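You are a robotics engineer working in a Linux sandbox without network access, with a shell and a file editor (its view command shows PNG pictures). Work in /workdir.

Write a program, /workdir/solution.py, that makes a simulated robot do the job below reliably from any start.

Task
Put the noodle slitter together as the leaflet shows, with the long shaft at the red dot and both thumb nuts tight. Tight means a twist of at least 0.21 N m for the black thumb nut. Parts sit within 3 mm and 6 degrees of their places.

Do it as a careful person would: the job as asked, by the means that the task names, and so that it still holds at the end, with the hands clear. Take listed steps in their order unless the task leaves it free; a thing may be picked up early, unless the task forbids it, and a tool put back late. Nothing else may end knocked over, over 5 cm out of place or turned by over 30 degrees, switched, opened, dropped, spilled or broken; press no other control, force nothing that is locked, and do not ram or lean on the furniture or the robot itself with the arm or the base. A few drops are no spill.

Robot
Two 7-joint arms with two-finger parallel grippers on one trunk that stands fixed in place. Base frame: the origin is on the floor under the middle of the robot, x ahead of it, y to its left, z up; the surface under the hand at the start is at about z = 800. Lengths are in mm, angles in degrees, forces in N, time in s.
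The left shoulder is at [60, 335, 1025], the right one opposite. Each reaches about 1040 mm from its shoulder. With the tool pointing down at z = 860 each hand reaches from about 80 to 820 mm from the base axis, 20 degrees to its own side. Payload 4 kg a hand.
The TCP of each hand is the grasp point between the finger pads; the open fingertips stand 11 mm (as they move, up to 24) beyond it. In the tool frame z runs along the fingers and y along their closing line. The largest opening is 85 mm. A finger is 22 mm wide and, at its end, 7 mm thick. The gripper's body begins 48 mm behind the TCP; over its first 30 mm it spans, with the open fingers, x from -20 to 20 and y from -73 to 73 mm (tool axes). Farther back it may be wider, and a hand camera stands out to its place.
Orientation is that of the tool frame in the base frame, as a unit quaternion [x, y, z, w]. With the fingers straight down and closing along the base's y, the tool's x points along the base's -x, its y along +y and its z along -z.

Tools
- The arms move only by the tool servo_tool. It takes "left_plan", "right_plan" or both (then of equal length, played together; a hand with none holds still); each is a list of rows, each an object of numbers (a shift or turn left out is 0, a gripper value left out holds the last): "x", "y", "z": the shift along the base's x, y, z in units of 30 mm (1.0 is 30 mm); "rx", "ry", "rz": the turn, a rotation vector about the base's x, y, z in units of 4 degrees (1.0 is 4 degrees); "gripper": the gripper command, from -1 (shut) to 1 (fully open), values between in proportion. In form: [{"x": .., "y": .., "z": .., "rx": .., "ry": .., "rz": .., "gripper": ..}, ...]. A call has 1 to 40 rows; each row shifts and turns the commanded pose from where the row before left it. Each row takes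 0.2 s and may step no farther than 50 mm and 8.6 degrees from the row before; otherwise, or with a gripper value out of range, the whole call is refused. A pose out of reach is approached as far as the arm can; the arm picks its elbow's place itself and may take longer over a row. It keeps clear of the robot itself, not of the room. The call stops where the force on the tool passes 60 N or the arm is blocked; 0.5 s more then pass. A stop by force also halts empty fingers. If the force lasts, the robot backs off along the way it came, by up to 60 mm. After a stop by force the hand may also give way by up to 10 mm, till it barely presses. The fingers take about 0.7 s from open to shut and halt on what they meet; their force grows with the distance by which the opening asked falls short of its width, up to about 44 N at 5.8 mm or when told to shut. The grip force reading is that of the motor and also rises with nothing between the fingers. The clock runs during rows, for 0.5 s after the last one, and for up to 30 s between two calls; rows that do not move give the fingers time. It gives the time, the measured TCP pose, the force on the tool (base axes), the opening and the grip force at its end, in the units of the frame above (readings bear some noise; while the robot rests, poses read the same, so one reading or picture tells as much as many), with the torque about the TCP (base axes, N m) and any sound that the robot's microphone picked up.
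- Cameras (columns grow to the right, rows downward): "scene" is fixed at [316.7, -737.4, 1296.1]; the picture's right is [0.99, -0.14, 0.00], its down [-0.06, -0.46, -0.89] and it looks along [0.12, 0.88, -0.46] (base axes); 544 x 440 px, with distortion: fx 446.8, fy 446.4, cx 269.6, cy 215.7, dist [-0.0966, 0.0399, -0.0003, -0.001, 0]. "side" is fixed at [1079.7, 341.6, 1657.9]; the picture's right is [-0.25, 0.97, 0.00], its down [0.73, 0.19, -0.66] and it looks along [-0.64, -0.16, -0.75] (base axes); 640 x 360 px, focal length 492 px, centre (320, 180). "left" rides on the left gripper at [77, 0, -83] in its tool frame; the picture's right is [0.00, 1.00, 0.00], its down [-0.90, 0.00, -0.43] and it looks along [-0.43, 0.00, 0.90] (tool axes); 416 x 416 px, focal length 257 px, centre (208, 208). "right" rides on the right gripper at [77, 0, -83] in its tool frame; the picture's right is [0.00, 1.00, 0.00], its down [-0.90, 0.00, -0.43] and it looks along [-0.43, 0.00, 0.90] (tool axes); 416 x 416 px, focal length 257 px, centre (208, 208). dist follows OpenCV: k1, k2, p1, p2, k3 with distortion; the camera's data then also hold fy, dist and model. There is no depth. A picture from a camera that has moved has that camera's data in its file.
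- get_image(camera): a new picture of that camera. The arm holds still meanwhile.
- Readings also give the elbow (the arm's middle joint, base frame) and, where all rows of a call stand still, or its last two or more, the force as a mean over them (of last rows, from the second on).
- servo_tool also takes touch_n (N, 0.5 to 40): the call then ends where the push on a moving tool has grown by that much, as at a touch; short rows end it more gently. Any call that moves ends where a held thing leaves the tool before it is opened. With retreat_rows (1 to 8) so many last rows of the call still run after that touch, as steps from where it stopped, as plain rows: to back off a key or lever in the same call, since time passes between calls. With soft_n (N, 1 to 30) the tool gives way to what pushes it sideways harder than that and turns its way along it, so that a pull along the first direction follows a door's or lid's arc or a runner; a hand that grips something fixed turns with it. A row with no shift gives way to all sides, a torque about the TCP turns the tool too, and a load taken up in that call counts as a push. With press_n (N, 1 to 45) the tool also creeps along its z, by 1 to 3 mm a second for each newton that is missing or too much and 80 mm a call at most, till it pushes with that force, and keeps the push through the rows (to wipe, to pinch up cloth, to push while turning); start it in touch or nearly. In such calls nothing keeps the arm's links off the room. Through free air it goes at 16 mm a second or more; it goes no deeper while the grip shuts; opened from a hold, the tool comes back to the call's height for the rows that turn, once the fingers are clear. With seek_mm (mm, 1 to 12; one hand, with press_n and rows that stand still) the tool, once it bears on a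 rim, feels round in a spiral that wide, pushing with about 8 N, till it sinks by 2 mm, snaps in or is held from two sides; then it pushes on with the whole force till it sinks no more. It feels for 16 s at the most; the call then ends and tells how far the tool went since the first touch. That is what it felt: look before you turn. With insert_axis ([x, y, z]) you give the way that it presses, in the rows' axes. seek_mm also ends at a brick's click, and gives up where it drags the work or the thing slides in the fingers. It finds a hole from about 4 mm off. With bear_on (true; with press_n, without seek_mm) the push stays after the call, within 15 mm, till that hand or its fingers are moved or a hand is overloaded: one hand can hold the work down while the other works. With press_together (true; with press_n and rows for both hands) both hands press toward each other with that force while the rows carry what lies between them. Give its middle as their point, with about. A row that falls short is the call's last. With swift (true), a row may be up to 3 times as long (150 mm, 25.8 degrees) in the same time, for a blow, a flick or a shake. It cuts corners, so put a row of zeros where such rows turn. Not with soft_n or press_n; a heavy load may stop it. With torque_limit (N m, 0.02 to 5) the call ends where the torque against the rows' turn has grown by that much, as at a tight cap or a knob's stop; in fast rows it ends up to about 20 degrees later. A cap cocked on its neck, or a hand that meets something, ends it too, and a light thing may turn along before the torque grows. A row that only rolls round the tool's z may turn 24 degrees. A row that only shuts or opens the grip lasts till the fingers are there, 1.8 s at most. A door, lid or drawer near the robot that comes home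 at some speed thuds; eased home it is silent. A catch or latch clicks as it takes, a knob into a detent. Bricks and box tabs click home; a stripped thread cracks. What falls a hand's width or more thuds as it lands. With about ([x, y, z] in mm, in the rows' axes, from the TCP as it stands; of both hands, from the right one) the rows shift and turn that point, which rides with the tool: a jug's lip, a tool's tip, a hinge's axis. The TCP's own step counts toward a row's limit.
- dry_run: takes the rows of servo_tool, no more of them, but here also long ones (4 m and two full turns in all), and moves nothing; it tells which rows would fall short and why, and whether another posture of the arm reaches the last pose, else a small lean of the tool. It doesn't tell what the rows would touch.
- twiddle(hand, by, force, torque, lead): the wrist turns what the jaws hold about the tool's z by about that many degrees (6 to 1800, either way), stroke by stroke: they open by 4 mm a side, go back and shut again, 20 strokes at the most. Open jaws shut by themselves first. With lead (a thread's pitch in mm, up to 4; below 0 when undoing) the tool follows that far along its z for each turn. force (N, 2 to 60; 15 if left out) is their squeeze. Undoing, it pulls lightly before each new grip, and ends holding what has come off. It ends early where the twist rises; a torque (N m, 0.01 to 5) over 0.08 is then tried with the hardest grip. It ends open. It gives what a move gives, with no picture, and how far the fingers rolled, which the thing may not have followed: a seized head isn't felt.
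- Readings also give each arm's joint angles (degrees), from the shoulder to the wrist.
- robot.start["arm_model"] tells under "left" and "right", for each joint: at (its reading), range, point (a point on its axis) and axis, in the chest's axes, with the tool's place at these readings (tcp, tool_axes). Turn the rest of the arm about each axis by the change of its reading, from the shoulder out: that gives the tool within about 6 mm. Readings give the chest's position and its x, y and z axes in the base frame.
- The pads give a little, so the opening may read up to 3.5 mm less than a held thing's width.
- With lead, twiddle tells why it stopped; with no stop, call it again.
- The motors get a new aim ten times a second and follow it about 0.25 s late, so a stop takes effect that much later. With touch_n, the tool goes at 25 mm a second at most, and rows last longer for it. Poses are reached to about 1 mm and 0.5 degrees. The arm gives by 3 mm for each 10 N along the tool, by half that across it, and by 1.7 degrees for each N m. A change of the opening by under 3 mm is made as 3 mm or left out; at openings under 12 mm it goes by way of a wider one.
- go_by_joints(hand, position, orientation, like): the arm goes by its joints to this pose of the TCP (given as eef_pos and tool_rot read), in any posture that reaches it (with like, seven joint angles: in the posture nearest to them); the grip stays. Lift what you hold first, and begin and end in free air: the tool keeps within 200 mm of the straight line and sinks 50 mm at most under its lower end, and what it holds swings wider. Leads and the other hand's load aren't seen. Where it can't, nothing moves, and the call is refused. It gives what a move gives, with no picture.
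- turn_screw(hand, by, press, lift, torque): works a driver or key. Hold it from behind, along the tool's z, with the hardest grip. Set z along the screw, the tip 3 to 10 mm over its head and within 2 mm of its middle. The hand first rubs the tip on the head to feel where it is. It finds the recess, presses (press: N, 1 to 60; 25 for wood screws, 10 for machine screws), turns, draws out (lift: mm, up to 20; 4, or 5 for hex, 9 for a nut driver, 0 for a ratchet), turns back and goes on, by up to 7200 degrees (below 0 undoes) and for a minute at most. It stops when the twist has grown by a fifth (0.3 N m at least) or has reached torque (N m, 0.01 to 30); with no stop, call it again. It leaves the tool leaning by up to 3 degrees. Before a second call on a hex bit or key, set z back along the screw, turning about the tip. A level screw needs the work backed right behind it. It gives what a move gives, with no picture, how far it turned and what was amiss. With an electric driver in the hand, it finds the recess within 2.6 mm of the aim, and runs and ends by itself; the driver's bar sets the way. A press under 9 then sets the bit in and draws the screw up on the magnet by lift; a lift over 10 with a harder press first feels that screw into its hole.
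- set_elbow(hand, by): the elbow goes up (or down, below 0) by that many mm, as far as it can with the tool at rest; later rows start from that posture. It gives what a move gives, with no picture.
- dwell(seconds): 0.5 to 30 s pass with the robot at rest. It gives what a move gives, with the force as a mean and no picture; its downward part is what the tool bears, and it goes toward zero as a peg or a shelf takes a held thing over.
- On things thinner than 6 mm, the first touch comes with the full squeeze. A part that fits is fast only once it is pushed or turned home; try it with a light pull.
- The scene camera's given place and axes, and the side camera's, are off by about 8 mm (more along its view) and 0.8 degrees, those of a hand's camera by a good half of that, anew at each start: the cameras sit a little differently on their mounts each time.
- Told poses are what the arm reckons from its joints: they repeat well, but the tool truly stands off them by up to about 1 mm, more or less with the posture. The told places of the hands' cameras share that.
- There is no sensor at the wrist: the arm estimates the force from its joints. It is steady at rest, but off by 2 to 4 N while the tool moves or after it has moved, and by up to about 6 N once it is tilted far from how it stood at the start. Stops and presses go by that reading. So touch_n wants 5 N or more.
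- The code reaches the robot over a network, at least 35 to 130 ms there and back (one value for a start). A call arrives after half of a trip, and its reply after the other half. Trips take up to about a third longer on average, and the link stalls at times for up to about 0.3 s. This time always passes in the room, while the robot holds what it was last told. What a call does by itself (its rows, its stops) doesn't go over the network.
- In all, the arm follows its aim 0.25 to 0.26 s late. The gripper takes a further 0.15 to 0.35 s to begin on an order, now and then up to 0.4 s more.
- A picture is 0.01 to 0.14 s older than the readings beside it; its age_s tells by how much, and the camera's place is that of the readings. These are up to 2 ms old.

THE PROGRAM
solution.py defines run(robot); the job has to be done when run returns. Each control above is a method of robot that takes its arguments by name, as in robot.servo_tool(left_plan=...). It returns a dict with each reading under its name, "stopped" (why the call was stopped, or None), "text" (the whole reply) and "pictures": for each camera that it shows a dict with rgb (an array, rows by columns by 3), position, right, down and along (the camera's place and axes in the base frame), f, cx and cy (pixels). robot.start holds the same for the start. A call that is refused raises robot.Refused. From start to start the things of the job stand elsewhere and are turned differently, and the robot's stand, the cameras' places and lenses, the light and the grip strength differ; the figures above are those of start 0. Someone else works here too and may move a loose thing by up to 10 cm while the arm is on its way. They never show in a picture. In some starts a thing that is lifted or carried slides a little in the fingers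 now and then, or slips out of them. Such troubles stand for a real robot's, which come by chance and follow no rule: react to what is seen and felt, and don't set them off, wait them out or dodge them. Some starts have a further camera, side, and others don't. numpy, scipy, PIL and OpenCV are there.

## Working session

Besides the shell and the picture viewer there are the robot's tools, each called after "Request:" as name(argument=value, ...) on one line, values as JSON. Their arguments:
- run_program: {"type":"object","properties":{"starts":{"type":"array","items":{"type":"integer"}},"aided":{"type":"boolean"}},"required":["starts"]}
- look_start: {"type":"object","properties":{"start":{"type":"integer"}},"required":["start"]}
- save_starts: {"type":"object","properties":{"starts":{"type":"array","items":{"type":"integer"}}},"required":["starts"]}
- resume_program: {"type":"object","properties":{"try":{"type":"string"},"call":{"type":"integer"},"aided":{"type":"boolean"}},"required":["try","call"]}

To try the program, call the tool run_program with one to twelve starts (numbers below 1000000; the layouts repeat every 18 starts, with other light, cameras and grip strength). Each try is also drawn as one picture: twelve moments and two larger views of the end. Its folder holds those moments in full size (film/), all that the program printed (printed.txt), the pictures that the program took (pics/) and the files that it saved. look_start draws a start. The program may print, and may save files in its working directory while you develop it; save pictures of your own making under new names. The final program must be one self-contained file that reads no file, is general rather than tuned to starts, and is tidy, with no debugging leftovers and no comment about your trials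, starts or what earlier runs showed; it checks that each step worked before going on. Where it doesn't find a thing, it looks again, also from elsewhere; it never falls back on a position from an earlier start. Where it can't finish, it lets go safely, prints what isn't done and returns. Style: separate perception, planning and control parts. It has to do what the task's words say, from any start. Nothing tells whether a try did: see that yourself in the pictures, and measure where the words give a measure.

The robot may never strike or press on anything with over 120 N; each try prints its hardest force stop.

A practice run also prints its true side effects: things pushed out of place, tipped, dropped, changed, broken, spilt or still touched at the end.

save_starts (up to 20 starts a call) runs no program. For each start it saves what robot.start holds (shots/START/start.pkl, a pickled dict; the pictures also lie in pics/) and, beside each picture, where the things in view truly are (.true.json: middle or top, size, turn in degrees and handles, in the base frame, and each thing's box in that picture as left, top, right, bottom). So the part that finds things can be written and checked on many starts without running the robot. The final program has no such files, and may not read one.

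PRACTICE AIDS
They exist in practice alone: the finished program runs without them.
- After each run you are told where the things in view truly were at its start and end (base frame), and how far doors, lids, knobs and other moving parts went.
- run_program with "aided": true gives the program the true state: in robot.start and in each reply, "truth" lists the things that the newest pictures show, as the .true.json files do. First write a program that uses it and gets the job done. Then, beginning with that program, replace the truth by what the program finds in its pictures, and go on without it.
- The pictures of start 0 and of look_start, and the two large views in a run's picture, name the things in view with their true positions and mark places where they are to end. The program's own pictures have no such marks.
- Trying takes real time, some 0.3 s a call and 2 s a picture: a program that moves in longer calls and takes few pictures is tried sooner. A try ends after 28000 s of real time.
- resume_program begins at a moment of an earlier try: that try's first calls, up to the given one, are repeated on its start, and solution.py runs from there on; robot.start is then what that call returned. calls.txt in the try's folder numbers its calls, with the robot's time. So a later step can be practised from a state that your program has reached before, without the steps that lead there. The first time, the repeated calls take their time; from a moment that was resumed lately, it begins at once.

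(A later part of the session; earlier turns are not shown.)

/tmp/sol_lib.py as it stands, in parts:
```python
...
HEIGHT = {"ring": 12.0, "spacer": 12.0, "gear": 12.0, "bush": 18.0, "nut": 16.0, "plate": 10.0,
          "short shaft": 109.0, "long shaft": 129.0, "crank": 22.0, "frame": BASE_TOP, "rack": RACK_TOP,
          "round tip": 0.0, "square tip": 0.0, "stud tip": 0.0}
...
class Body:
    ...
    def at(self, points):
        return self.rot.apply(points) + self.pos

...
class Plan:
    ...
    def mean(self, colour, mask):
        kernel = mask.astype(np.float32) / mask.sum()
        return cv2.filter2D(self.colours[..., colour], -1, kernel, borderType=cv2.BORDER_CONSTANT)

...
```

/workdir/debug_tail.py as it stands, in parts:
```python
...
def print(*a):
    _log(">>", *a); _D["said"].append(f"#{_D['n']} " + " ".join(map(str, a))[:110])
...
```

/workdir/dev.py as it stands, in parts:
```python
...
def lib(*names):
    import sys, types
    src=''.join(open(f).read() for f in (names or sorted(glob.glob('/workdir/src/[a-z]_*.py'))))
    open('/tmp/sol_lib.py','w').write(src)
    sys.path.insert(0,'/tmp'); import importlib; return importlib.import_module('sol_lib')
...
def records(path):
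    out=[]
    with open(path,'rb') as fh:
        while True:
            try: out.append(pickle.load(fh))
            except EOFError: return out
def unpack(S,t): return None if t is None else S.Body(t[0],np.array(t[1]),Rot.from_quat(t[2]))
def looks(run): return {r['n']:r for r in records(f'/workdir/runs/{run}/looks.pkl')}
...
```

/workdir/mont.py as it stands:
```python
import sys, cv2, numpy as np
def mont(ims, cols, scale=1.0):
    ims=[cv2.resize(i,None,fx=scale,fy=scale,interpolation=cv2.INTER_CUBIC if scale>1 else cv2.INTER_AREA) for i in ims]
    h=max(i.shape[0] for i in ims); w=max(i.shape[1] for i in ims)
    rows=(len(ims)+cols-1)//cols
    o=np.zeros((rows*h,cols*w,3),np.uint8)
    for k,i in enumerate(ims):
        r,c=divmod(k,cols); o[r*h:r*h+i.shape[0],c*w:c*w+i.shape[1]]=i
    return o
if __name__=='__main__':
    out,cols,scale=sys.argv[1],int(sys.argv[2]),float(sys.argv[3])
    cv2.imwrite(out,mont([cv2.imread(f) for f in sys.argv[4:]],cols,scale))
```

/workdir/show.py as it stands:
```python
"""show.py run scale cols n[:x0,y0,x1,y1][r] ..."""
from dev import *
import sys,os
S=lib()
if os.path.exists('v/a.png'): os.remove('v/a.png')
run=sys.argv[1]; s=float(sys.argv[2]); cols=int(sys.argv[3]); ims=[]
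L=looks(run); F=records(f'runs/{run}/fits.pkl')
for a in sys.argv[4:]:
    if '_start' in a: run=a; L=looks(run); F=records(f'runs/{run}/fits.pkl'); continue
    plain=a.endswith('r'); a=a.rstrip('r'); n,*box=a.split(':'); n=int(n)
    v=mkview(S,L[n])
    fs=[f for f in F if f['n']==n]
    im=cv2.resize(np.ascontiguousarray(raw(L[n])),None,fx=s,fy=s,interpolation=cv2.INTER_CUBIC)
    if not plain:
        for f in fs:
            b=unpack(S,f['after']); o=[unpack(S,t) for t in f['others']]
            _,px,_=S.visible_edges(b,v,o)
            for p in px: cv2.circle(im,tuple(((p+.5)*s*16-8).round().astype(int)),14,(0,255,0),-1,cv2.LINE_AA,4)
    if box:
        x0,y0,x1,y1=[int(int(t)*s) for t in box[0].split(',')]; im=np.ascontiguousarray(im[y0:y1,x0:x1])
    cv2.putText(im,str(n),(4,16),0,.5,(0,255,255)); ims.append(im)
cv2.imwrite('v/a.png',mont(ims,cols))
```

View /workdir/v/a.png

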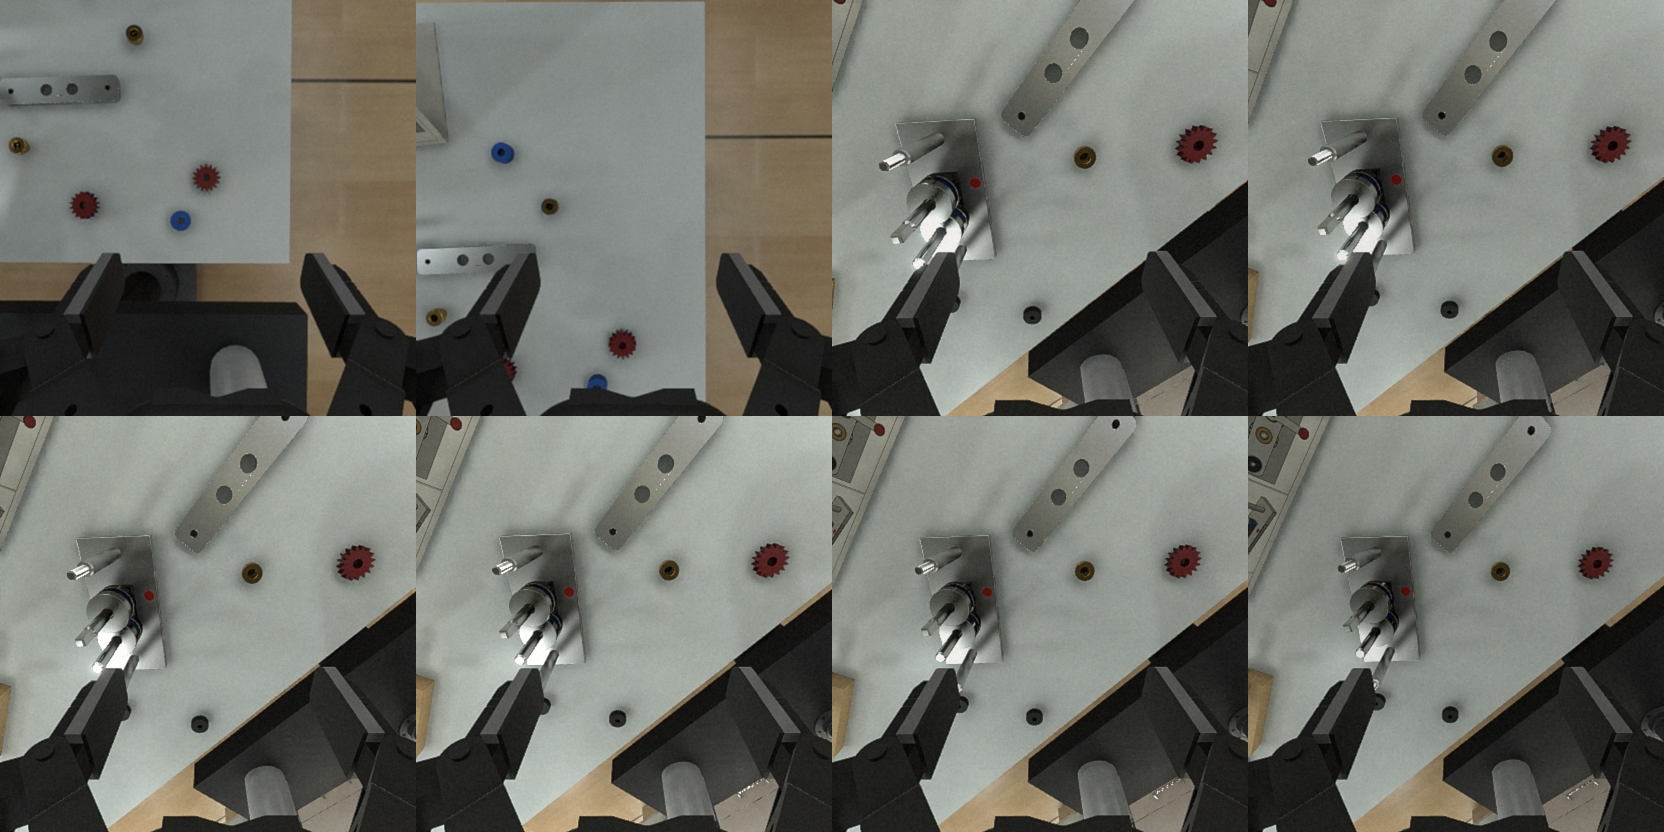

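```bash
cd /workdir; cat > t8.py <<'EOF'
"""in-hand estimates against the truth, in tool axes"""
from dev import *
import sys, collections
S=lib(); E=collections.defaultdict(list)
for run in sorted(glob.glob('runs/'+sys.argv[1]+'*')):
    run=run[5:]; L=looks(run); F=records(f'runs/{run}/fits.pkl')
    for n,r in L.items():
        if r['why']!='sight' or abs(r['state']['table']-800)>2: continue
        fs=[f for f in F if f['n']==n and f['why']=='find_load']
        if len(fs)<2: continue
        rot=Rot.from_quat(r['rot']); kind=fs[0]['after'][0]
        key={'short shaft':'short','long shaft':'long'}.get(kind,kind)
        T=[t for t in r['truth'] if key in t['name']]
        if not T: continue
        bs=[unpack(S,fs[0]['before'])]+[unpack(S,f['after']) for f in fs]
        cs=[b.at((0,0,S.HEIGHT[kind]/2)) for b in bs]
        t=min(T,key=lambda t:np.linalg.norm(t['centre']-cs[0]))
        fr=[t for t in r['truth'] if 'frame' in t['name']][0]
        e=[rot.inv().apply(c-t['centre']) for c in cs]
        if np.abs(e[0]).max()>1.8 or t['tilt']>1: print(run,n,kind,'prior err',e[0],'firm',round(fs[0]['m'],2),'slid err',e[2],round(fs[1]['m'],2),'true tilt',t['tilt'],'est',round(bs[2].tilt,1))
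        else: E[kind].append(np.concatenate(e))
for k,v in E.items():
    v=np.array(v); print(k,len(v),'mean prior/firm/slid',v.mean(0),'sd',v.std(0))
EOF
python3 t8.py 013; grep -h "left the tool" runs/013*/log.txt | cut -c1-200; grep -c "Trouble" runs/013*/log.txt | tr '\n' ' '; grep -h "Trouble" runs/013_start2[0125]/log.txt | sort | uniq -c
```

```text
013_start19 92 long shaft prior err [ 1.84 -0.63  1.52] firm 0.61 slid err [ 1.01 -0.46  0.87] 0.71 true tilt 2 est 1.0
013_start19 134 long shaft prior err [ 3.53 -0.69  1.08] firm 0.51 slid err [ 1.81 -0.24  0.7 ] 0.68 true tilt 4 est 1.0
013_start19 180 long shaft prior err [ 2.54 -0.12  3.11] firm 0.64 slid err [ 1.64 -0.47  2.31] 0.72 true tilt 3 est 0.6
013_start22 64 long shaft prior err [-2.19 -0.29  0.1 ] firm 0.67 slid err [-0.76 -0.82 -0.8 ] 0.82 true tilt 1 est 1.0
013_start23 359 gear prior err [0.24 0.67 3.  ] firm 0.26 slid err [-1.37 -0.64  2.25] 0.31 true tilt 2 est 2.3
short shaft 7 mean prior/firm/slid [-0.61 -0.06 -0.04 -0.61 -0.28 -0.04 -1.29 -0.25 -0.52] sd [0.76 0.67 0.41 0.76 0.49 0.41 1.05 0.47 0.83]
long shaft 6 mean prior/firm/slid [-0.63  0.16 -0.17 -0.63 -0.11 -0.17 -2.63  0.14 -0.21] sd [0.54 0.49 0.54 0.54 0.35 0.54 4.86 0.77 0.75]
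ring 27 mean prior/firm/slid [-0.48  0.04  0.06 -0.48  0.04  0.06 -0.28  0.03 -0.57] sd [0.55 0.43 0.4  0.55 0.45 0.4  0.46 0.45 0.57]
spacer 22 mean prior/firm/slid [-0.46 -0.01  0.28 -0.46  0.05  0.28 -0.65  0.04 -0.06] sd [0.6  0.45 0.46 0.6  0.5  0.46 0.45 0.47 0.53]
gear 6 mean prior/firm/slid [-0.62 -0.1   0.01 -0.62 -0.07  0.01 -0.02 -0.09 -0.95] sd [0.53 0.54 0.55 0.53 0.54 0.55 0.31 0.48 0.39]
plate 2 mean prior/firm/slid [-0.79 -0.24 -0.15 -0.79 -0.51 -0.15 -0.67 -0.53 -0.26] sd [0.66 0.16 0.85 0.66 0.25 0.85 0.71 0.25 0.77]
  #180 servo_tool {} pos [368.5, 583.1, 933.3] F [1.2, 0.9, -0.4] Tz 0.05 w 10.0 stop=row 4 (left hand): the held thing left the tool  
  #81 servo_tool {} pos [589.6, 280.4, 1100.0] F [-1.4, -1.2, 0.2] Tz 0.27 w 0.0 stop=row 9 (left hand): the held thing left the tool  heard: thud, thud
runs/013_start18/log.txt:6 runs/013_start19/log.txt:5 runs/013_start20/log.txt:11 runs/013_start21/log.txt:6 runs/013_start22/log.txt:5 runs/013_start23/log.txt:7 runs/013_start24/log.txt:6 runs/013_start25/log.txt:5       4 >> Trouble with the crank: no crank is in sight
      2 >> Trouble with the crank: the crank did not go on
      1 >> Trouble with the crank: the crank is not at its place
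      3 >> Trouble with the crank: the top of the long shaft is not to be seen
      1 >> Trouble with the long shaft: the long shaft did not go on
      1 >> Trouble with the long shaft: the long shaft slipped out of the fingers
      2 >> Trouble with the ring: no ring is in sight
      1 >> Trouble with the ring: the fingers missed the ring
      5 >> Trouble with the ring: the ring is not at its place
      6 >> Trouble with the spacer: the fingers missed the spacer
      1 >> Trouble with the spacer: the spacer is not at its place
```

```bash
cd /workdir; python3 show.py 013_start22 2 3 406:60,0,400,300r 406:60,0,400,300 013_start25 415:60,116,400,416 013_start23 331:60,116,400,416 359:60,116,400,416 013_start22 408:20,0,360,300r
```

```text
(no output)
```

View /workdir/v/a.png

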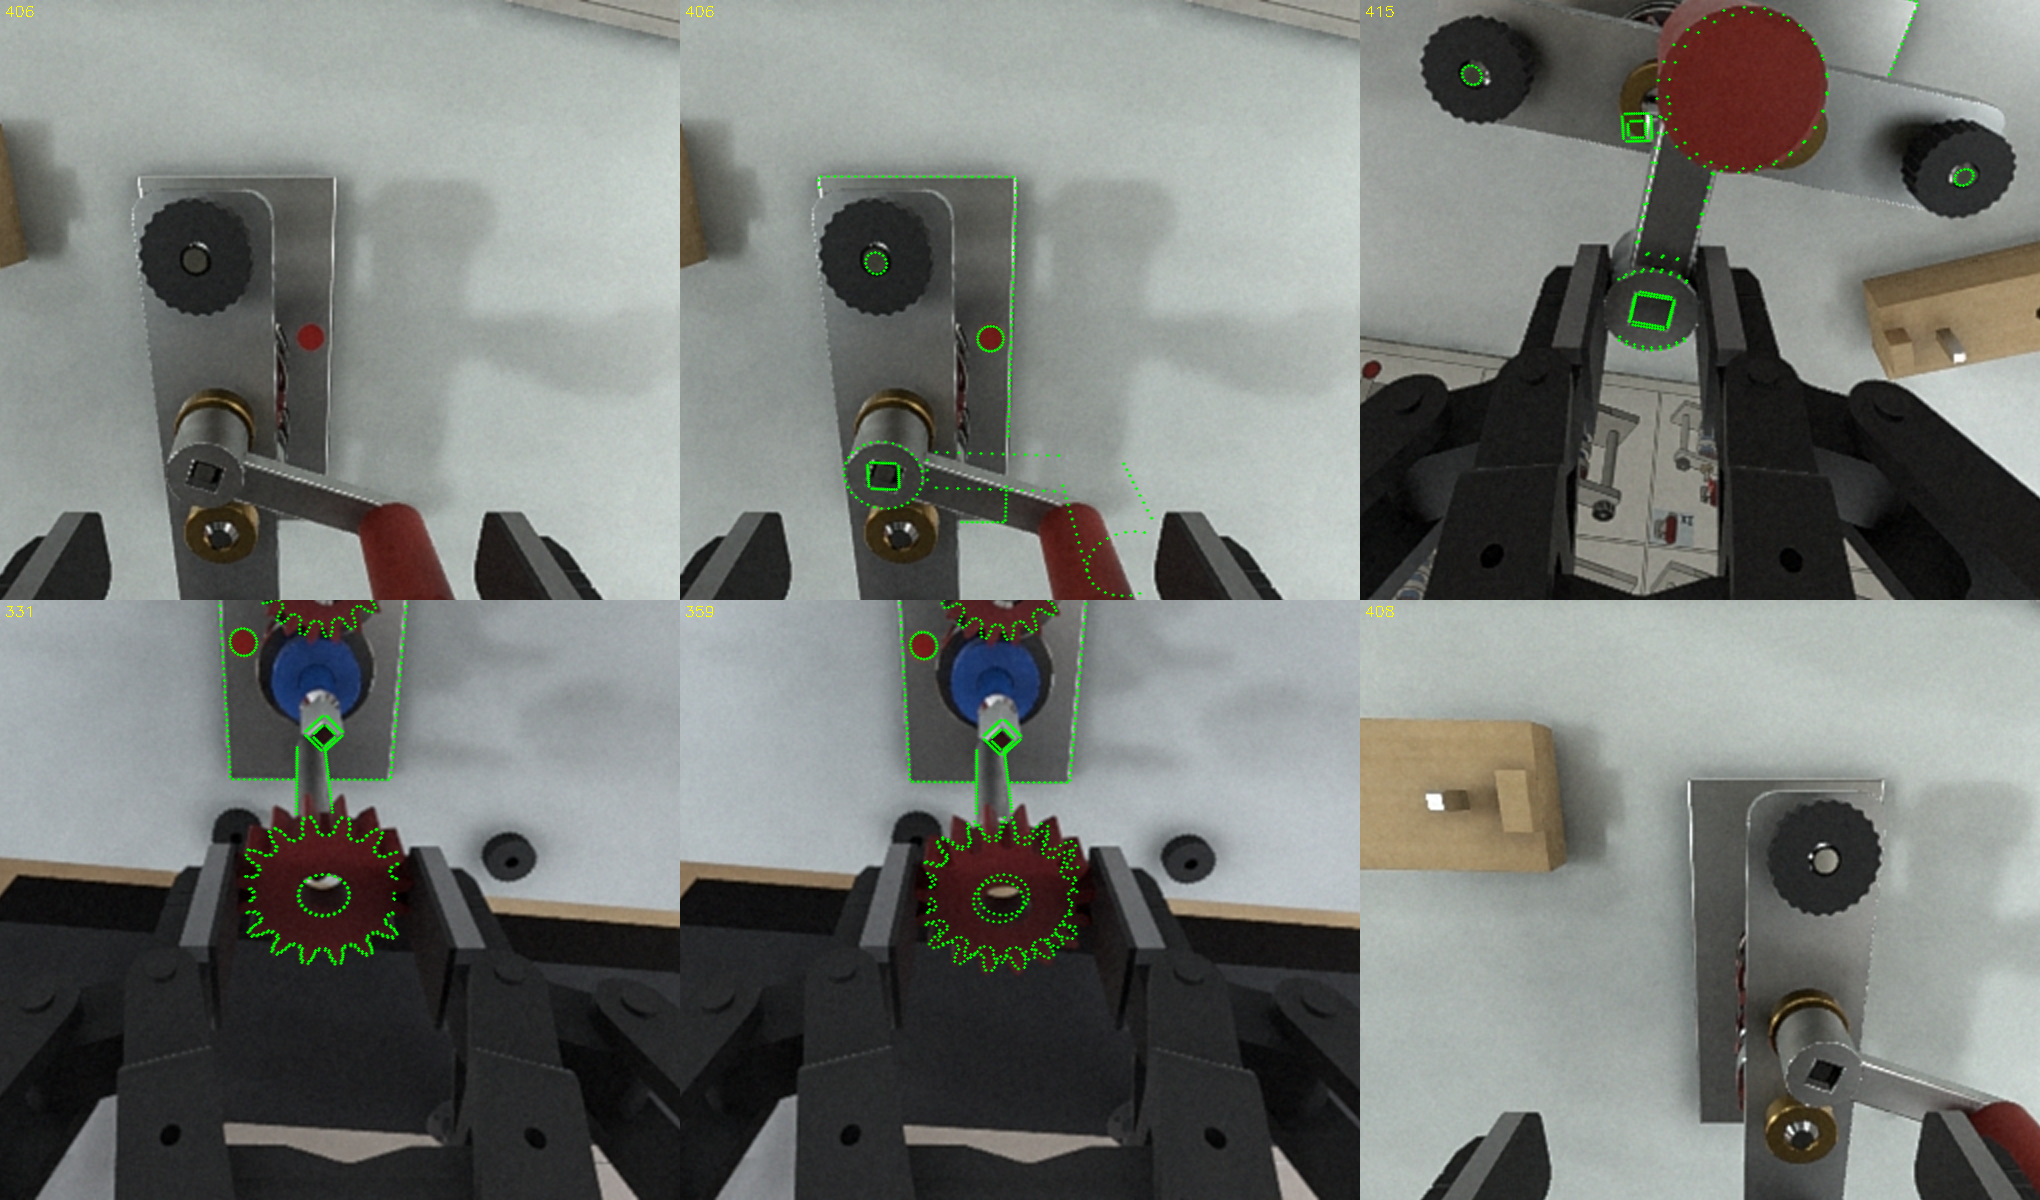

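```bash
cd /workdir && ls && wc -l src/*.py && cat src/a_head.py && cat build.py && cat debug_tail.py
```

```text
build.py
debug_tail.py
dev.py
dims.py
geo1.py
lib0.py
mont.py
old
pics
runs
shots
show.py
solution.py
src
start0
t1.py
t2.py
t3.py
t4.py
t5.py
t6.py
t7.py
t8.py
v
x_b.py
x_close.py
x_torque.py
   41 src/a_head.py
   53 src/arm0.py
  250 src/b_shapes.py
  583 src/c_see.py
  177 src/d_plan.py
  436 src/e_act.py
 1540 total
"""Assembles the noodle slitter as its leaflet shows.

The file has four parts: shapes of the things, perception, planning and control.
Lengths are in mm, angles in degrees and forces in N; places are in the robot's base frame.
"""
from dataclasses import dataclass, field

import cv2
import numpy as np
from scipy.optimize import least_squares
from scipy.spatial.transform import Rotation

UP = np.array([0.0, 0.0, 1.0])


class Trouble(Exception):
    """A step did not work out."""


def wrap(angle, period=360.0):
    """The angle brought to within half a period of zero."""
    return (angle + period / 2) % period - period / 2


def bearing(vector):
    return float(np.degrees(np.arctan2(vector[1], vector[0])))


def heading(angle):
    return np.array([np.cos(np.radians(angle)), np.sin(np.radians(angle)), 0.0])


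def turned(yaw):
    return Rotation.from_euler("z", yaw, degrees=True)


def span(a, b):
    """The level distance between two places."""
    return float(np.hypot(a[0] - b[0], a[1] - b[1]))


#!/usr/bin/env python3
"""build.py final | build.py dev [run_folder call] [extra.py]"""
import sys, glob, pickle
src=''.join(open(f).read() for f in sorted(glob.glob('/workdir/src/[a-z]_*.py')))
a=sys.argv[1:]
if a[0]=='dev':
    extra=''.join(open(x).read() for x in a if x.endswith('.py')); a=[x for x in a if not x.endswith('.py')]
    res=None
    if len(a)>1:
        fh=open(f'/workdir/runs/{a[1]}/states.pkl','rb')
        while True:
            try: n,st=pickle.load(fh)
            except EOFError: break
            if n==int(a[2]): res=(n,st)
        assert res
    src+='\n'+extra+f'\n_RESUME = {res!r}\n'.replace('np.float64','float')+open('/workdir/debug_tail.py').read()
compile(src,'solution.py','exec')
open('/workdir/solution.py','w').write(src)


# ---------------------------------------------------------------- DEV ONLY
import pickle, traceback, sys, builtins, time as _time
np.set_printoptions(precision=2, suppress=True, linewidth=200)
_D = {"n": 0, "fitter": None, "truth": None, "seeks": [], "said": []}
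def _log(*a):
    with open("log.txt", "a") as fh: builtins.print(*a, file=fh)
def print(*a):
    _log(">>", *a); _D["said"].append(f"#{_D['n']} " + " ".join(map(str, a))[:110])
def _pack(b): return None if b is None else (b.kind, b.pos.tolist(), b.rot.as_quat().tolist())
def _unpack(t): return None if t is None else Body(t[0], np.array(t[1]), Rotation.from_quat(t[2]))
def _state(f):
    s = f.scene
    return dict(table=s.table, outline=None if s.outline is None else s.outline.tolist(), frame=_pack(s.frame), rack=_pack(s.rack),
                leaflet=s.leaflet.round(1).tolist(), loose=[_pack(b) for b in s.loose], built=[_pack(b) for b in s.built], yaws=list(s.frame_yaws),
                mounts={k: a.mount.tolist() for k, a in f.arms.items()}, loads={k: _pack(a.load) for k, a in f.arms.items()})
def _restore(f, d):
    s = f.scene
    s.table, s.outline, s.frame, s.rack = d["table"], np.array(d["outline"]), _unpack(d["frame"]), _unpack(d["rack"])
    s.frame_yaws = d.get("yaws", [])
    s.leaflet = np.array(d["leaflet"]).reshape(-1, 3); s.loose = [_unpack(b) for b in d["loose"]]; s.built = f.steps[:len(d["built"])]
    for k, a in f.arms.items(): a.mount = np.array(d["mounts"][k]); a.load = _unpack(d["loads"][k])
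def _short(t): return (t or "").replace('stopped in ', '').replace('the force on the tool changed by as much as was asked', 'TOUCH').split("; the commanded")[0]
class _Robot:
    def __init__(self, robot): self._r = robot; self.start = robot.start; self.Refused = robot.Refused
    def __getattr__(self, name):
        def call(**k):
            r = getattr(self._r, name)(**k); _D["n"] += 1
            if "clock" in r: _D["clock"] = r["clock"]
            if name == "get_image": _D["truth"] = r.get("truth")
            opts = {a: b for a, b in k.items() if not a.endswith("_plan") and a not in ("position", "orientation", "like", "camera", "hand")}
            side = k.get("hand") or ("right" if "right_plan" in k else "left")
            extra = " | ".join(l for l in r["text"].split("\n") if l and not l.startswith(("left", "right", "chest", "clock", "stopped")))[:300] if name != "get_image" else ""
            if name not in ("get_image", "dwell") and (opts or r.get("stopped") or extra):
                went = [l[-22:] for l in r["text"].split("\n") if "went since" in l]
                _log(f"  #{_D['n']} {name} {opts} pos {r[side+'_eef_pos']} F {r[side+'_ft_force']} Tz {r[side+'_wrist_torque'][2]} w {r[side+'_gripper_width']} stop={_short(r.get('stopped'))} {went or ''} {extra}")
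            elif name == "dwell" and extra: _log(f"  #{_D['n']} dwell {extra}")
            if "seek_mm" in k: _D["seeks"].append(len(_D["fitter"].scene.built))
            return r
        return call
_NAMES = {"ring": "ring", "spacer": "spacer", "gear": "gear", "bush": "bush", "nut": "nut", "plate": "plate", "short shaft": "short", "long shaft": "long", "crank": "crank", "frame": "frame", "rack": "rack"}
def _true(body):
    T = _D["truth"]
    if isinstance(T, dict): T = T.get("things", [])
    T = [t for t in T or [] if _NAMES.get(body.kind, "?") in t["name"]]
    if not T: return ""
    c = body.at((0, 0, HEIGHT[body.kind] / 2)); t = min(T, key=lambda t: np.linalg.norm(np.array(t["centre"]) - c))
    return f" TRUE {t['centre']} foot {t['foot_top_z'][0]} yaw {t['yaw']} tilt {t['tilt']}"
_look = Arm.look
def _look2(self, *a, **k):
    v = _look(self, *a, **k); v.n = _D["n"]
    pic = dict(rgb=np.asarray(v.raw["rgb"]), **{k: v.raw[k] for k in ("position", "right", "down", "along", "f", "cx", "cy")})
    pic["rgb"] = cv2.imencode(".png", pic["rgb"])[1].tobytes()
    with open("looks.pkl", "ab") as fh:
        pickle.dump(dict(n=v.n, side=self.side, pic=pic, pos=self.pos, rot=self.rot.as_quat(), opening=self.opening, hand=v.hand, truth=_D["truth"], state=_state(_D["fitter"]), why=sys._getframe(1).f_code.co_name), fh)
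    return v
Arm.look = _look2
_vinit = View.__init__
def _vinit2(self, picture, *a): self.raw = picture; _vinit(self, picture, *a)
View.__init__ = _vinit2
_fit = fit
def fit(body, views, leeway, others=(), **k):
    b0 = body.copy(); m = _fit(body, views, leeway, others, **k)
    why = sys._getframe(1).f_code.co_name
    if len(views) == 1 and why not in ("rating", "<lambda>", "<listcomp>", "<genexpr>", "find_tip"):
        _log(f"  fit#{views[0].n} {why} {body.kind} m={m:.2f} pos {body.pos} d {body.pos-b0.pos} yaw {body.yaw:.1f} ({wrap(body.yaw-b0.yaw):+.1f}) tilt {body.tilt:.1f}{_true(body)}")
        with open("fits.pkl", "ab") as fh: pickle.dump(dict(n=views[0].n, why=why, before=_pack(b0), after=_pack(body), m=m, others=[_pack(o) for o in others if o is not body]), fh)
    return m
_ftip = find_tip
def find_tip(kind, near, view, *a, **k):
    tip, m = _ftip(kind, near, view, *a, **k)
    if tip:
        _log(f"  tip#{view.n} {kind} m={m:.2f} off {_D['fitter'].scene.frame.rot.inv().apply(tip.pos-near)} yaw {tip.yaw:.1f}")
        with open("fits.pkl", "ab") as fh: pickle.dump(dict(n=view.n, why="tip", before=_pack(tip), after=_pack(tip), m=m, others=[]), fh)
    return tip, m
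_grip = Arm.grip
def _grip2(self, opening):
    _grip(self, opening); _log(f"  #{_D['n']} grip {opening:.0f} -> {self.opening} pos {self.pos}" + (f" load underside {self.held.pos[2] - _D['fitter'].scene.table:.1f}" if self.load else ""))
Arm.grip = _grip2
_rel = Arm.release
def _rel2(self):
    if self.load: _log(f"  release {self.load.kind} at {_D['fitter'].scene.frame.local(self.held.pos)}")
    _rel(self)
Arm.release = _rel2
_line = Arm.line_up
def _line2(self, goal, *a, **k):
    n = _D["n"]; _line(self, goal, *a, **k); _log(f"  #{_D['n']} line_up in {_D['n']-n}: err {self.pos-goal.pos} yaw {wrap(self.pose.yaw-goal.yaw):.2f} lean {goal.lean:.1f}")
Arm.line_up = _line2
def _mark(name):
    orig = getattr(Fitter, name)
    def wrapped(self, *a, **k):
        _log(f"== call {_D['n']} t={_D.get('clock')} step {len(self.scene.built)} {name} {getattr(a[0], 'kind', a[0]) if a else ''}")
        with open("states.pkl", "ab") as fh: pickle.dump((_D["n"], _state(self)), fh)
        return orig(self, *a, **k)
    setattr(Fitter, name, wrapped)
_mark("build"); _mark("recover")
_stock = Scene.take_stock
def _stock2(self, views, *a, **k):
    _stock(self, views, *a, **k)
    kinds = [b.kind for b in self.loose + self.built]
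    lack = {k: n - kinds.count(k) for k, n in {**COUNT, "plate": 1, "crank": 1, "short shaft": 1, "long shaft": 1}.items() if n != kinds.count(k)}
    _log("  stock", f"table {self.table:.1f}", self.frame and (self.frame.pos, round(self.frame.yaw, 1)), self.rack and (self.rack.pos, round(self.rack.yaw, 1)), len(self.loose), "built", len(self.built), "lack", lack)
Scene.take_stock = _stock2
_finit = Fitter.__init__
def _finit2(self, robot):
    _finit(self, robot); _D["fitter"] = self
    if _RESUME:
        _D["n"] = _RESUME[0]; _restore(self, _RESUME[1]); self.get_ready = lambda: None
Fitter.__init__ = _finit2
_run = run
def run(robot):
    try: _run(_Robot(robot))
    except Exception: _log(traceback.format_exc()); _D["said"].append(traceback.format_exc()[-500:])
    builtins.print("\n".join(_D["said"][-8:]))
    builtins.print("END calls", _D["n"], "t", _D.get("clock"), "seeks", _D["seeks"])
    _log("END calls", _D["n"], "t", _D.get("clock"), "seeks", _D["seeks"])
```

```bash
cd /workdir && cat src/b_shapes.py
```

```text
# ======================================================================================
# Shapes: each thing in its own frame, with z = 0 on its underside
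# ======================================================================================

def segment(a, b, pitch):
    """Points along a straight edge, and its direction at each."""
    a, b = np.array(a, float), np.array(b, float)
    length = np.linalg.norm(b - a)
    count = max(1, int(length / pitch))
    steps = (np.arange(count) + 0.5)[:, None] / count
    return a + steps * (b - a), np.tile((b - a) / length, (count, 1))


def circle(x, y, z, radius, pitch):
    """Points round a level circle, and its direction at each."""
    angles = np.linspace(0, 2 * np.pi, max(16, int(2 * np.pi * radius / pitch)), endpoint=False)
    cos, sin, zero = np.cos(angles), np.sin(angles), np.zeros(len(angles))
    return np.c_[x + radius * cos, y + radius * sin, z + zero], np.c_[-sin, cos, zero]


def crossing(start, step, low, high):
    """The stretch of each line start + t * step that lies between low and high."""
    step = np.where(np.abs(step) < 1e-9, 1e-9, step)
    a, b = (low - start) / step, (high - start) / step
    return np.minimum(a, b), np.maximum(a, b)


@dataclass
class Rod:
    """An upright cylinder; `shows` names which of its top, foot and sides make clean edges."""
    x: float
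    y: float
    radius: float
    low: float
    high: float
    shows: str = "top foot sides"

    def edges(self, eye, pitch):
        found = [circle(self.x, self.y, z, self.radius, pitch)
                 for name, z in (("top", self.high), ("foot", self.low)) if name in self.shows]
        away = span(eye, (self.x, self.y))
        if "sides" in self.shows and away > 3 * self.radius:
            toward, spread = bearing(eye[:2] - [self.x, self.y]), np.degrees(np.arccos(self.radius / away))
            for angle in (toward - spread, toward + spread):
                foot = [self.x, self.y, self.low] + self.radius * heading(angle)
                found.append(segment(foot, foot + (self.high - self.low) * UP, 1.5 * pitch))
        return found

    def hides(self, points, eye, skin):
        sight, start = eye - points, points[:, :2] - [self.x, self.y]
        enter, leave = crossing(points[:, 2], sight[:, 2], self.low - skin, self.high + skin)
        a = (sight[:, :2] ** 2).sum(1) + 1e-9
        b = (sight[:, :2] * start).sum(1)
        gap = b * b - a * ((start ** 2).sum(1) - (self.radius + skin) ** 2)
        root = np.sqrt(np.maximum(gap, 0))
        enter = np.maximum(np.maximum(enter, (-b - root) / a), 0)
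        return (gap > 0) & (enter < np.minimum(np.minimum(leave, (-b + root) / a), 1))

    def hull(self):
        return np.vstack([circle(self.x, self.y, z, self.radius, 6)[0]
                          for z in np.linspace(self.low, self.high, 2 + int((self.high - self.low) / 10))])


@dataclass
class Block:
    """A box between two corners; its edges keep `trim` away from rounded corners."""
    low: tuple
    high: tuple
    shows: str = "top foot"
    trim: float = 0.0

    def rim(self, z, pitch, trim):
        (x0, y0, _), (x1, y1, _) = self.low, self.high
        return ([segment((x0 + trim, y, z), (x1 - trim, y, z), pitch) for y in (y0, y1)]
                + [segment((x, y0 + trim, z), (x, y1 - trim, z), pitch) for x in (x0, x1)])

    def edges(self, eye, pitch):
        return [edge for name, z in (("top", self.high[2]), ("foot", self.low[2])) if name in self.shows
                for edge in self.rim(z, 1.5 * pitch, self.trim)]

    def hides(self, points, eye, skin):
        enter, leave = crossing(points, eye - points, np.array(self.low) - skin, np.array(self.high) + skin)
        return np.maximum(enter.max(1), 0) < np.minimum(leave.min(1), 1)

    def hull(self):
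        counts = 2 + (np.subtract(self.high, self.low) / 10).astype(int)
        return np.stack(np.meshgrid(*map(np.linspace, self.low, self.high, counts)), -1).reshape(-1, 3)


class Marking:
    """Edges on a face, such as the mouth of a hole; they hide nothing."""

    def __init__(self, *curves):
        self.curves = list(curves)

    def edges(self, eye, pitch):
        return self.curves

    def hides(self, points, eye, skin):
        return np.zeros(len(points), bool)

    def hull(self):
        return np.zeros((0, 3))


def spot(x, y, z, radius):
    return Marking(circle(x, y, z, radius, 1.5))


def square(z, side):
    return Marking(*Block((-side / 2, -side / 2, z), (side / 2, side / 2, z)).rim(z, 0.6, 0.5))


def teeth(z):
    corners = [(17.0, -11.0), (17.0, -6.0), (20.0, -4.6), (22.3, -1.4), (22.3, 1.4), (20.0, 4.6), (17.0, 6.0), (17.0, 11.0)]
    outline = [radius * heading(tooth + angle) + z * UP
               for tooth in np.arange(0, 360, TOOTH_PITCH) for radius, angle in corners]
    return Marking(*[segment(a, b, 1.2) for a, b in zip(outline, outline[1:]) if span(a, b) > 1.2])


TOOTH_PITCH = 22.5
DISC_HEIGHT, STACK_PITCH = 12.0, 12.2
BASE_TOP, SOCKET_TOP, SHOULDER_TOP, PLATE_TOP, STUD_TOP = 14.0, 26.0, 102.0, 112.0, 129.0
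BUSH_LEVEL, CRANK_LEVEL = 102.5, 123.0
SOCKET_X = {"long shaft": 20.0, "short shaft": -20.0}
POST_X = (75.0, -75.0)
RED_DOT = (20.0, -34.0, BASE_TOP)
LEAFLET_SIZE = (440.0, 310.0)
RACK_TOP = 28.0
RACK_PLACES = {"short shaft": (-60.0, 0.0, 6.0), "long shaft": (-10.0, 0.0, 6.0), "crank": (50.0, 0.0, 28.0)}
KNOB_IN_RACK = (110.0, 0.0, 70.0)
COUNT = {"ring": 5, "spacer": 5, "gear": 2, "bush": 2, "nut": 2}
HEIGHT = {"ring": 12.0, "spacer": 12.0, "gear": 12.0, "bush": 18.0, "nut": 16.0, "plate": 10.0,
          "short shaft": 109.0, "long shaft": 129.0, "crank": 22.0, "frame": BASE_TOP, "rack": RACK_TOP,
          "round tip": 0.0, "square tip": 0.0, "stud tip": 0.0}
WIDTH = {"ring": 46.0, "spacer": 32.0, "gear": 44.5, "bush": 26.0, "nut": 30.0, "plate": 40.0,
         "short shaft": 12.0, "long shaft": 12.0, "crank": 22.0}
TIPS = {"short shaft": "round tip", "long shaft": "square tip"}
SHAPES = {
    "ring": [Rod(0, 0, 22.8, 0, 11.3, "foot sides"), spot(0, 0, 12, 22.4), spot(0, 0, 12, 6.1)],
    "spacer": [Rod(0, 0, 15.8, 0, 12), spot(0, 0, 12, 6.1)],
    "gear": [Rod(0, 0, 16.9, 0, 12, ""), teeth(12), spot(0, 0, 12, 6.1)],
    "bush": [Rod(0, 0, 12.7, 9.5, 18), Rod(0, 0, 8.5, 0, 9.5, "foot"), spot(0, 0, 18, 6.0)],
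    "nut": [Rod(0, 0, 14.6, 5, 16), spot(0, 0, 16, 4.0)],
    "plate": [Block((-92, -20, 0), (92, 20, 10), trim=8),
              *[spot(x, 0, 10, 9.2) for x in SOCKET_X.values()], *[spot(x, 0, 10, 4.4) for x in POST_X]],
    "short shaft": [Rod(0, 0, 5.9, 0, 106.5, "sides"), Rod(0, 0, 3.8, 106.5, 109, "top")],
    "long shaft": [Rod(0, 0, 5.9, 0, 107, "sides"), Block((-4, -4, 107), (4, 4, 127.5), ""), square(129, 4.7)],
    "round tip": [Rod(0, 0, 5.9, -14, -2.3, "top sides"), Rod(0, 0, 3.8, -2.3, 0, "top")],
    "square tip": [Block((-3.9, -3.9, -14), (3.9, 3.9, -1.6), ""), square(-1.6, 7.8), square(0, 4.7)],
    "stud tip": [Rod(0, 0, 3.9, -6, -1.3, "top"), Rod(0, 0, 2.75, -1.3, 0, "top")],
    "crank": [Rod(0, 0, 11, 0, 22, "top"), square(22, 8.6), Block((12, -6, 12), (52, 6, 18), "top", 1),
              Rod(60, 0, 9.2, 18, 56, "top sides")],
    "frame": [Block((-95, -44.6, 0), (95, 44.6, BASE_TOP - 0.5), "top"), spot(*RED_DOT, 6.6),
              Block((-36, -15, BASE_TOP), (36, 15, SOCKET_TOP), "top"),
              *[spot(x, 0, SOCKET_TOP, 6.0) for x in SOCKET_X.values()],
              *[Rod(x, 0, 7.4, BASE_TOP, SHOULDER_TOP, "top sides") for x in POST_X],
              *[Rod(x, 0, 3.9, SHOULDER_TOP, STUD_TOP - 1.3, "") for x in POST_X],
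              *[spot(x, 0, STUD_TOP, 2.75) for x in POST_X]],
    "rack": [Block((-85, -30, 0), (85, 30, RACK_TOP))],
}


@dataclass(eq=False)
class Body:
    """A thing of a known shape at a place."""
    kind: str
    pos: np.ndarray
    rot: Rotation = field(default_factory=Rotation.identity)

    @property
    def yaw(self):
        return bearing(self.rot.apply([1, 0, 0]))

    @property
    def tilt(self):
        return float(np.degrees(np.arccos(np.clip(self.rot.apply(UP)[2], -1, 1))))

    @property
    def top(self):
        return self.at((0, 0, HEIGHT[self.kind]))

    def at(self, points):
        return self.rot.apply(points) + self.pos

    def local(self, points):
        return self.rot.inv().apply(np.asarray(points, float) - self.pos)

    def out_of(self, pos, rot):
        """The body, so far given in the axes that stand at pos and rot, in the base frame."""
        return Body(self.kind, pos + rot.apply(self.pos), rot * self.rot)

    def into(self, pos, rot):
        """The body in the axes that stand at pos and rot."""
        return Body(self.kind, rot.inv().apply(self.pos - pos), rot.inv() * self.rot)

    def copy(self):
        return Body(self.kind, self.pos.copy(), self.rot)

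    def hides(self, points, eye, skin):
        points, eye = self.local(points), self.local(eye)
        return np.any([piece.hides(points, eye, skin) for piece in SHAPES[self.kind]], axis=0)

    def edges(self, eye, pitch=2.0):
        """The points of its edges that face the eye, and the edges' directions."""
        curves = [curve for piece in SHAPES[self.kind] for curve in piece.edges(self.local(eye), pitch)]
        points = self.at(np.vstack([curve[0] for curve in curves]))
        directions = self.rot.apply(np.vstack([curve[1] for curve in curves]))
        facing = ~self.hides(points, eye, -0.2)
        return points[facing], directions[facing]

    def hull(self):
        return self.at(np.vstack([piece.hull() for piece in SHAPES[self.kind]]))


FINGERS_DOWN = Rotation.from_quat([0, 1, 0, 0])
CAMERA_AXES = Rotation.from_euler("ZYX", [90, 0, -25.5], degrees=True).as_matrix()


def attitude(yaw, lean=0.0):
    """The tool pointing down, its camera looking toward `yaw`, its fingers leaning that way by `lean`."""
    return Rotation.from_euler("ZY", [yaw, -lean], degrees=True) * FINGERS_DOWN


def fingertip(opening):
    """How far the fingertips stand beyond the TCP."""
    return float(np.interp(opening, [0, 21, 32, 42, 53, 64, 75, 85], [24.3, 24.1, 23.5, 22.3, 20.6, 17.8, 14.5, 11]))


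def hand_boxes(opening):
    """Opposite corners of boxes that enclose the hand, its camera and the wrist, in the tool frame."""
    tip, half = fingertip(opening), opening / 2
    boxes = [((-20, -73, -78), (20, 73, -40)), ((-52, -45, -115), (100, 45, -72)), ((-55, -55, -400), (78, 55, -115))]
    for x, out, low, high in ((11, 9, tip - 14, tip), (11, 15, tip - 38, tip - 14), (19, 27, -48, tip - 35)):
        boxes += [((-x, half, low), (x, half + out, high)), ((-x, -half - out, low), (x, -half, high))]
    return np.array(boxes, float)


def hand_outline(opening):
    """Corners of the convex pieces of the hand that its camera sees, in the tool frame."""
    tip, half = fingertip(opening), opening / 2
    pieces = [[(x, y, z) for x in (-16, 16) for y in (-35, 35) for z in (-48, -58)]]
    for side in (-1, 1):
        pad = ((half, tip - 1), (half + 7, tip - 1), (half + 12, tip - 14), (half + 15, tip - 38), (half, tip - 38))
        pieces.append([(x, side * y, z) for x in (-10.5, 10.5) for y, z in pad])
        links = ((14, half, tip - 38), (14, half + 26, tip - 34), (20, 75, -58), (20, half / 2, -58))
        pieces.append([(front * x, side * y, z) for front in (-1, 1) for x, y, z in links])
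    return [np.array(piece, float) for piece in pieces]
```

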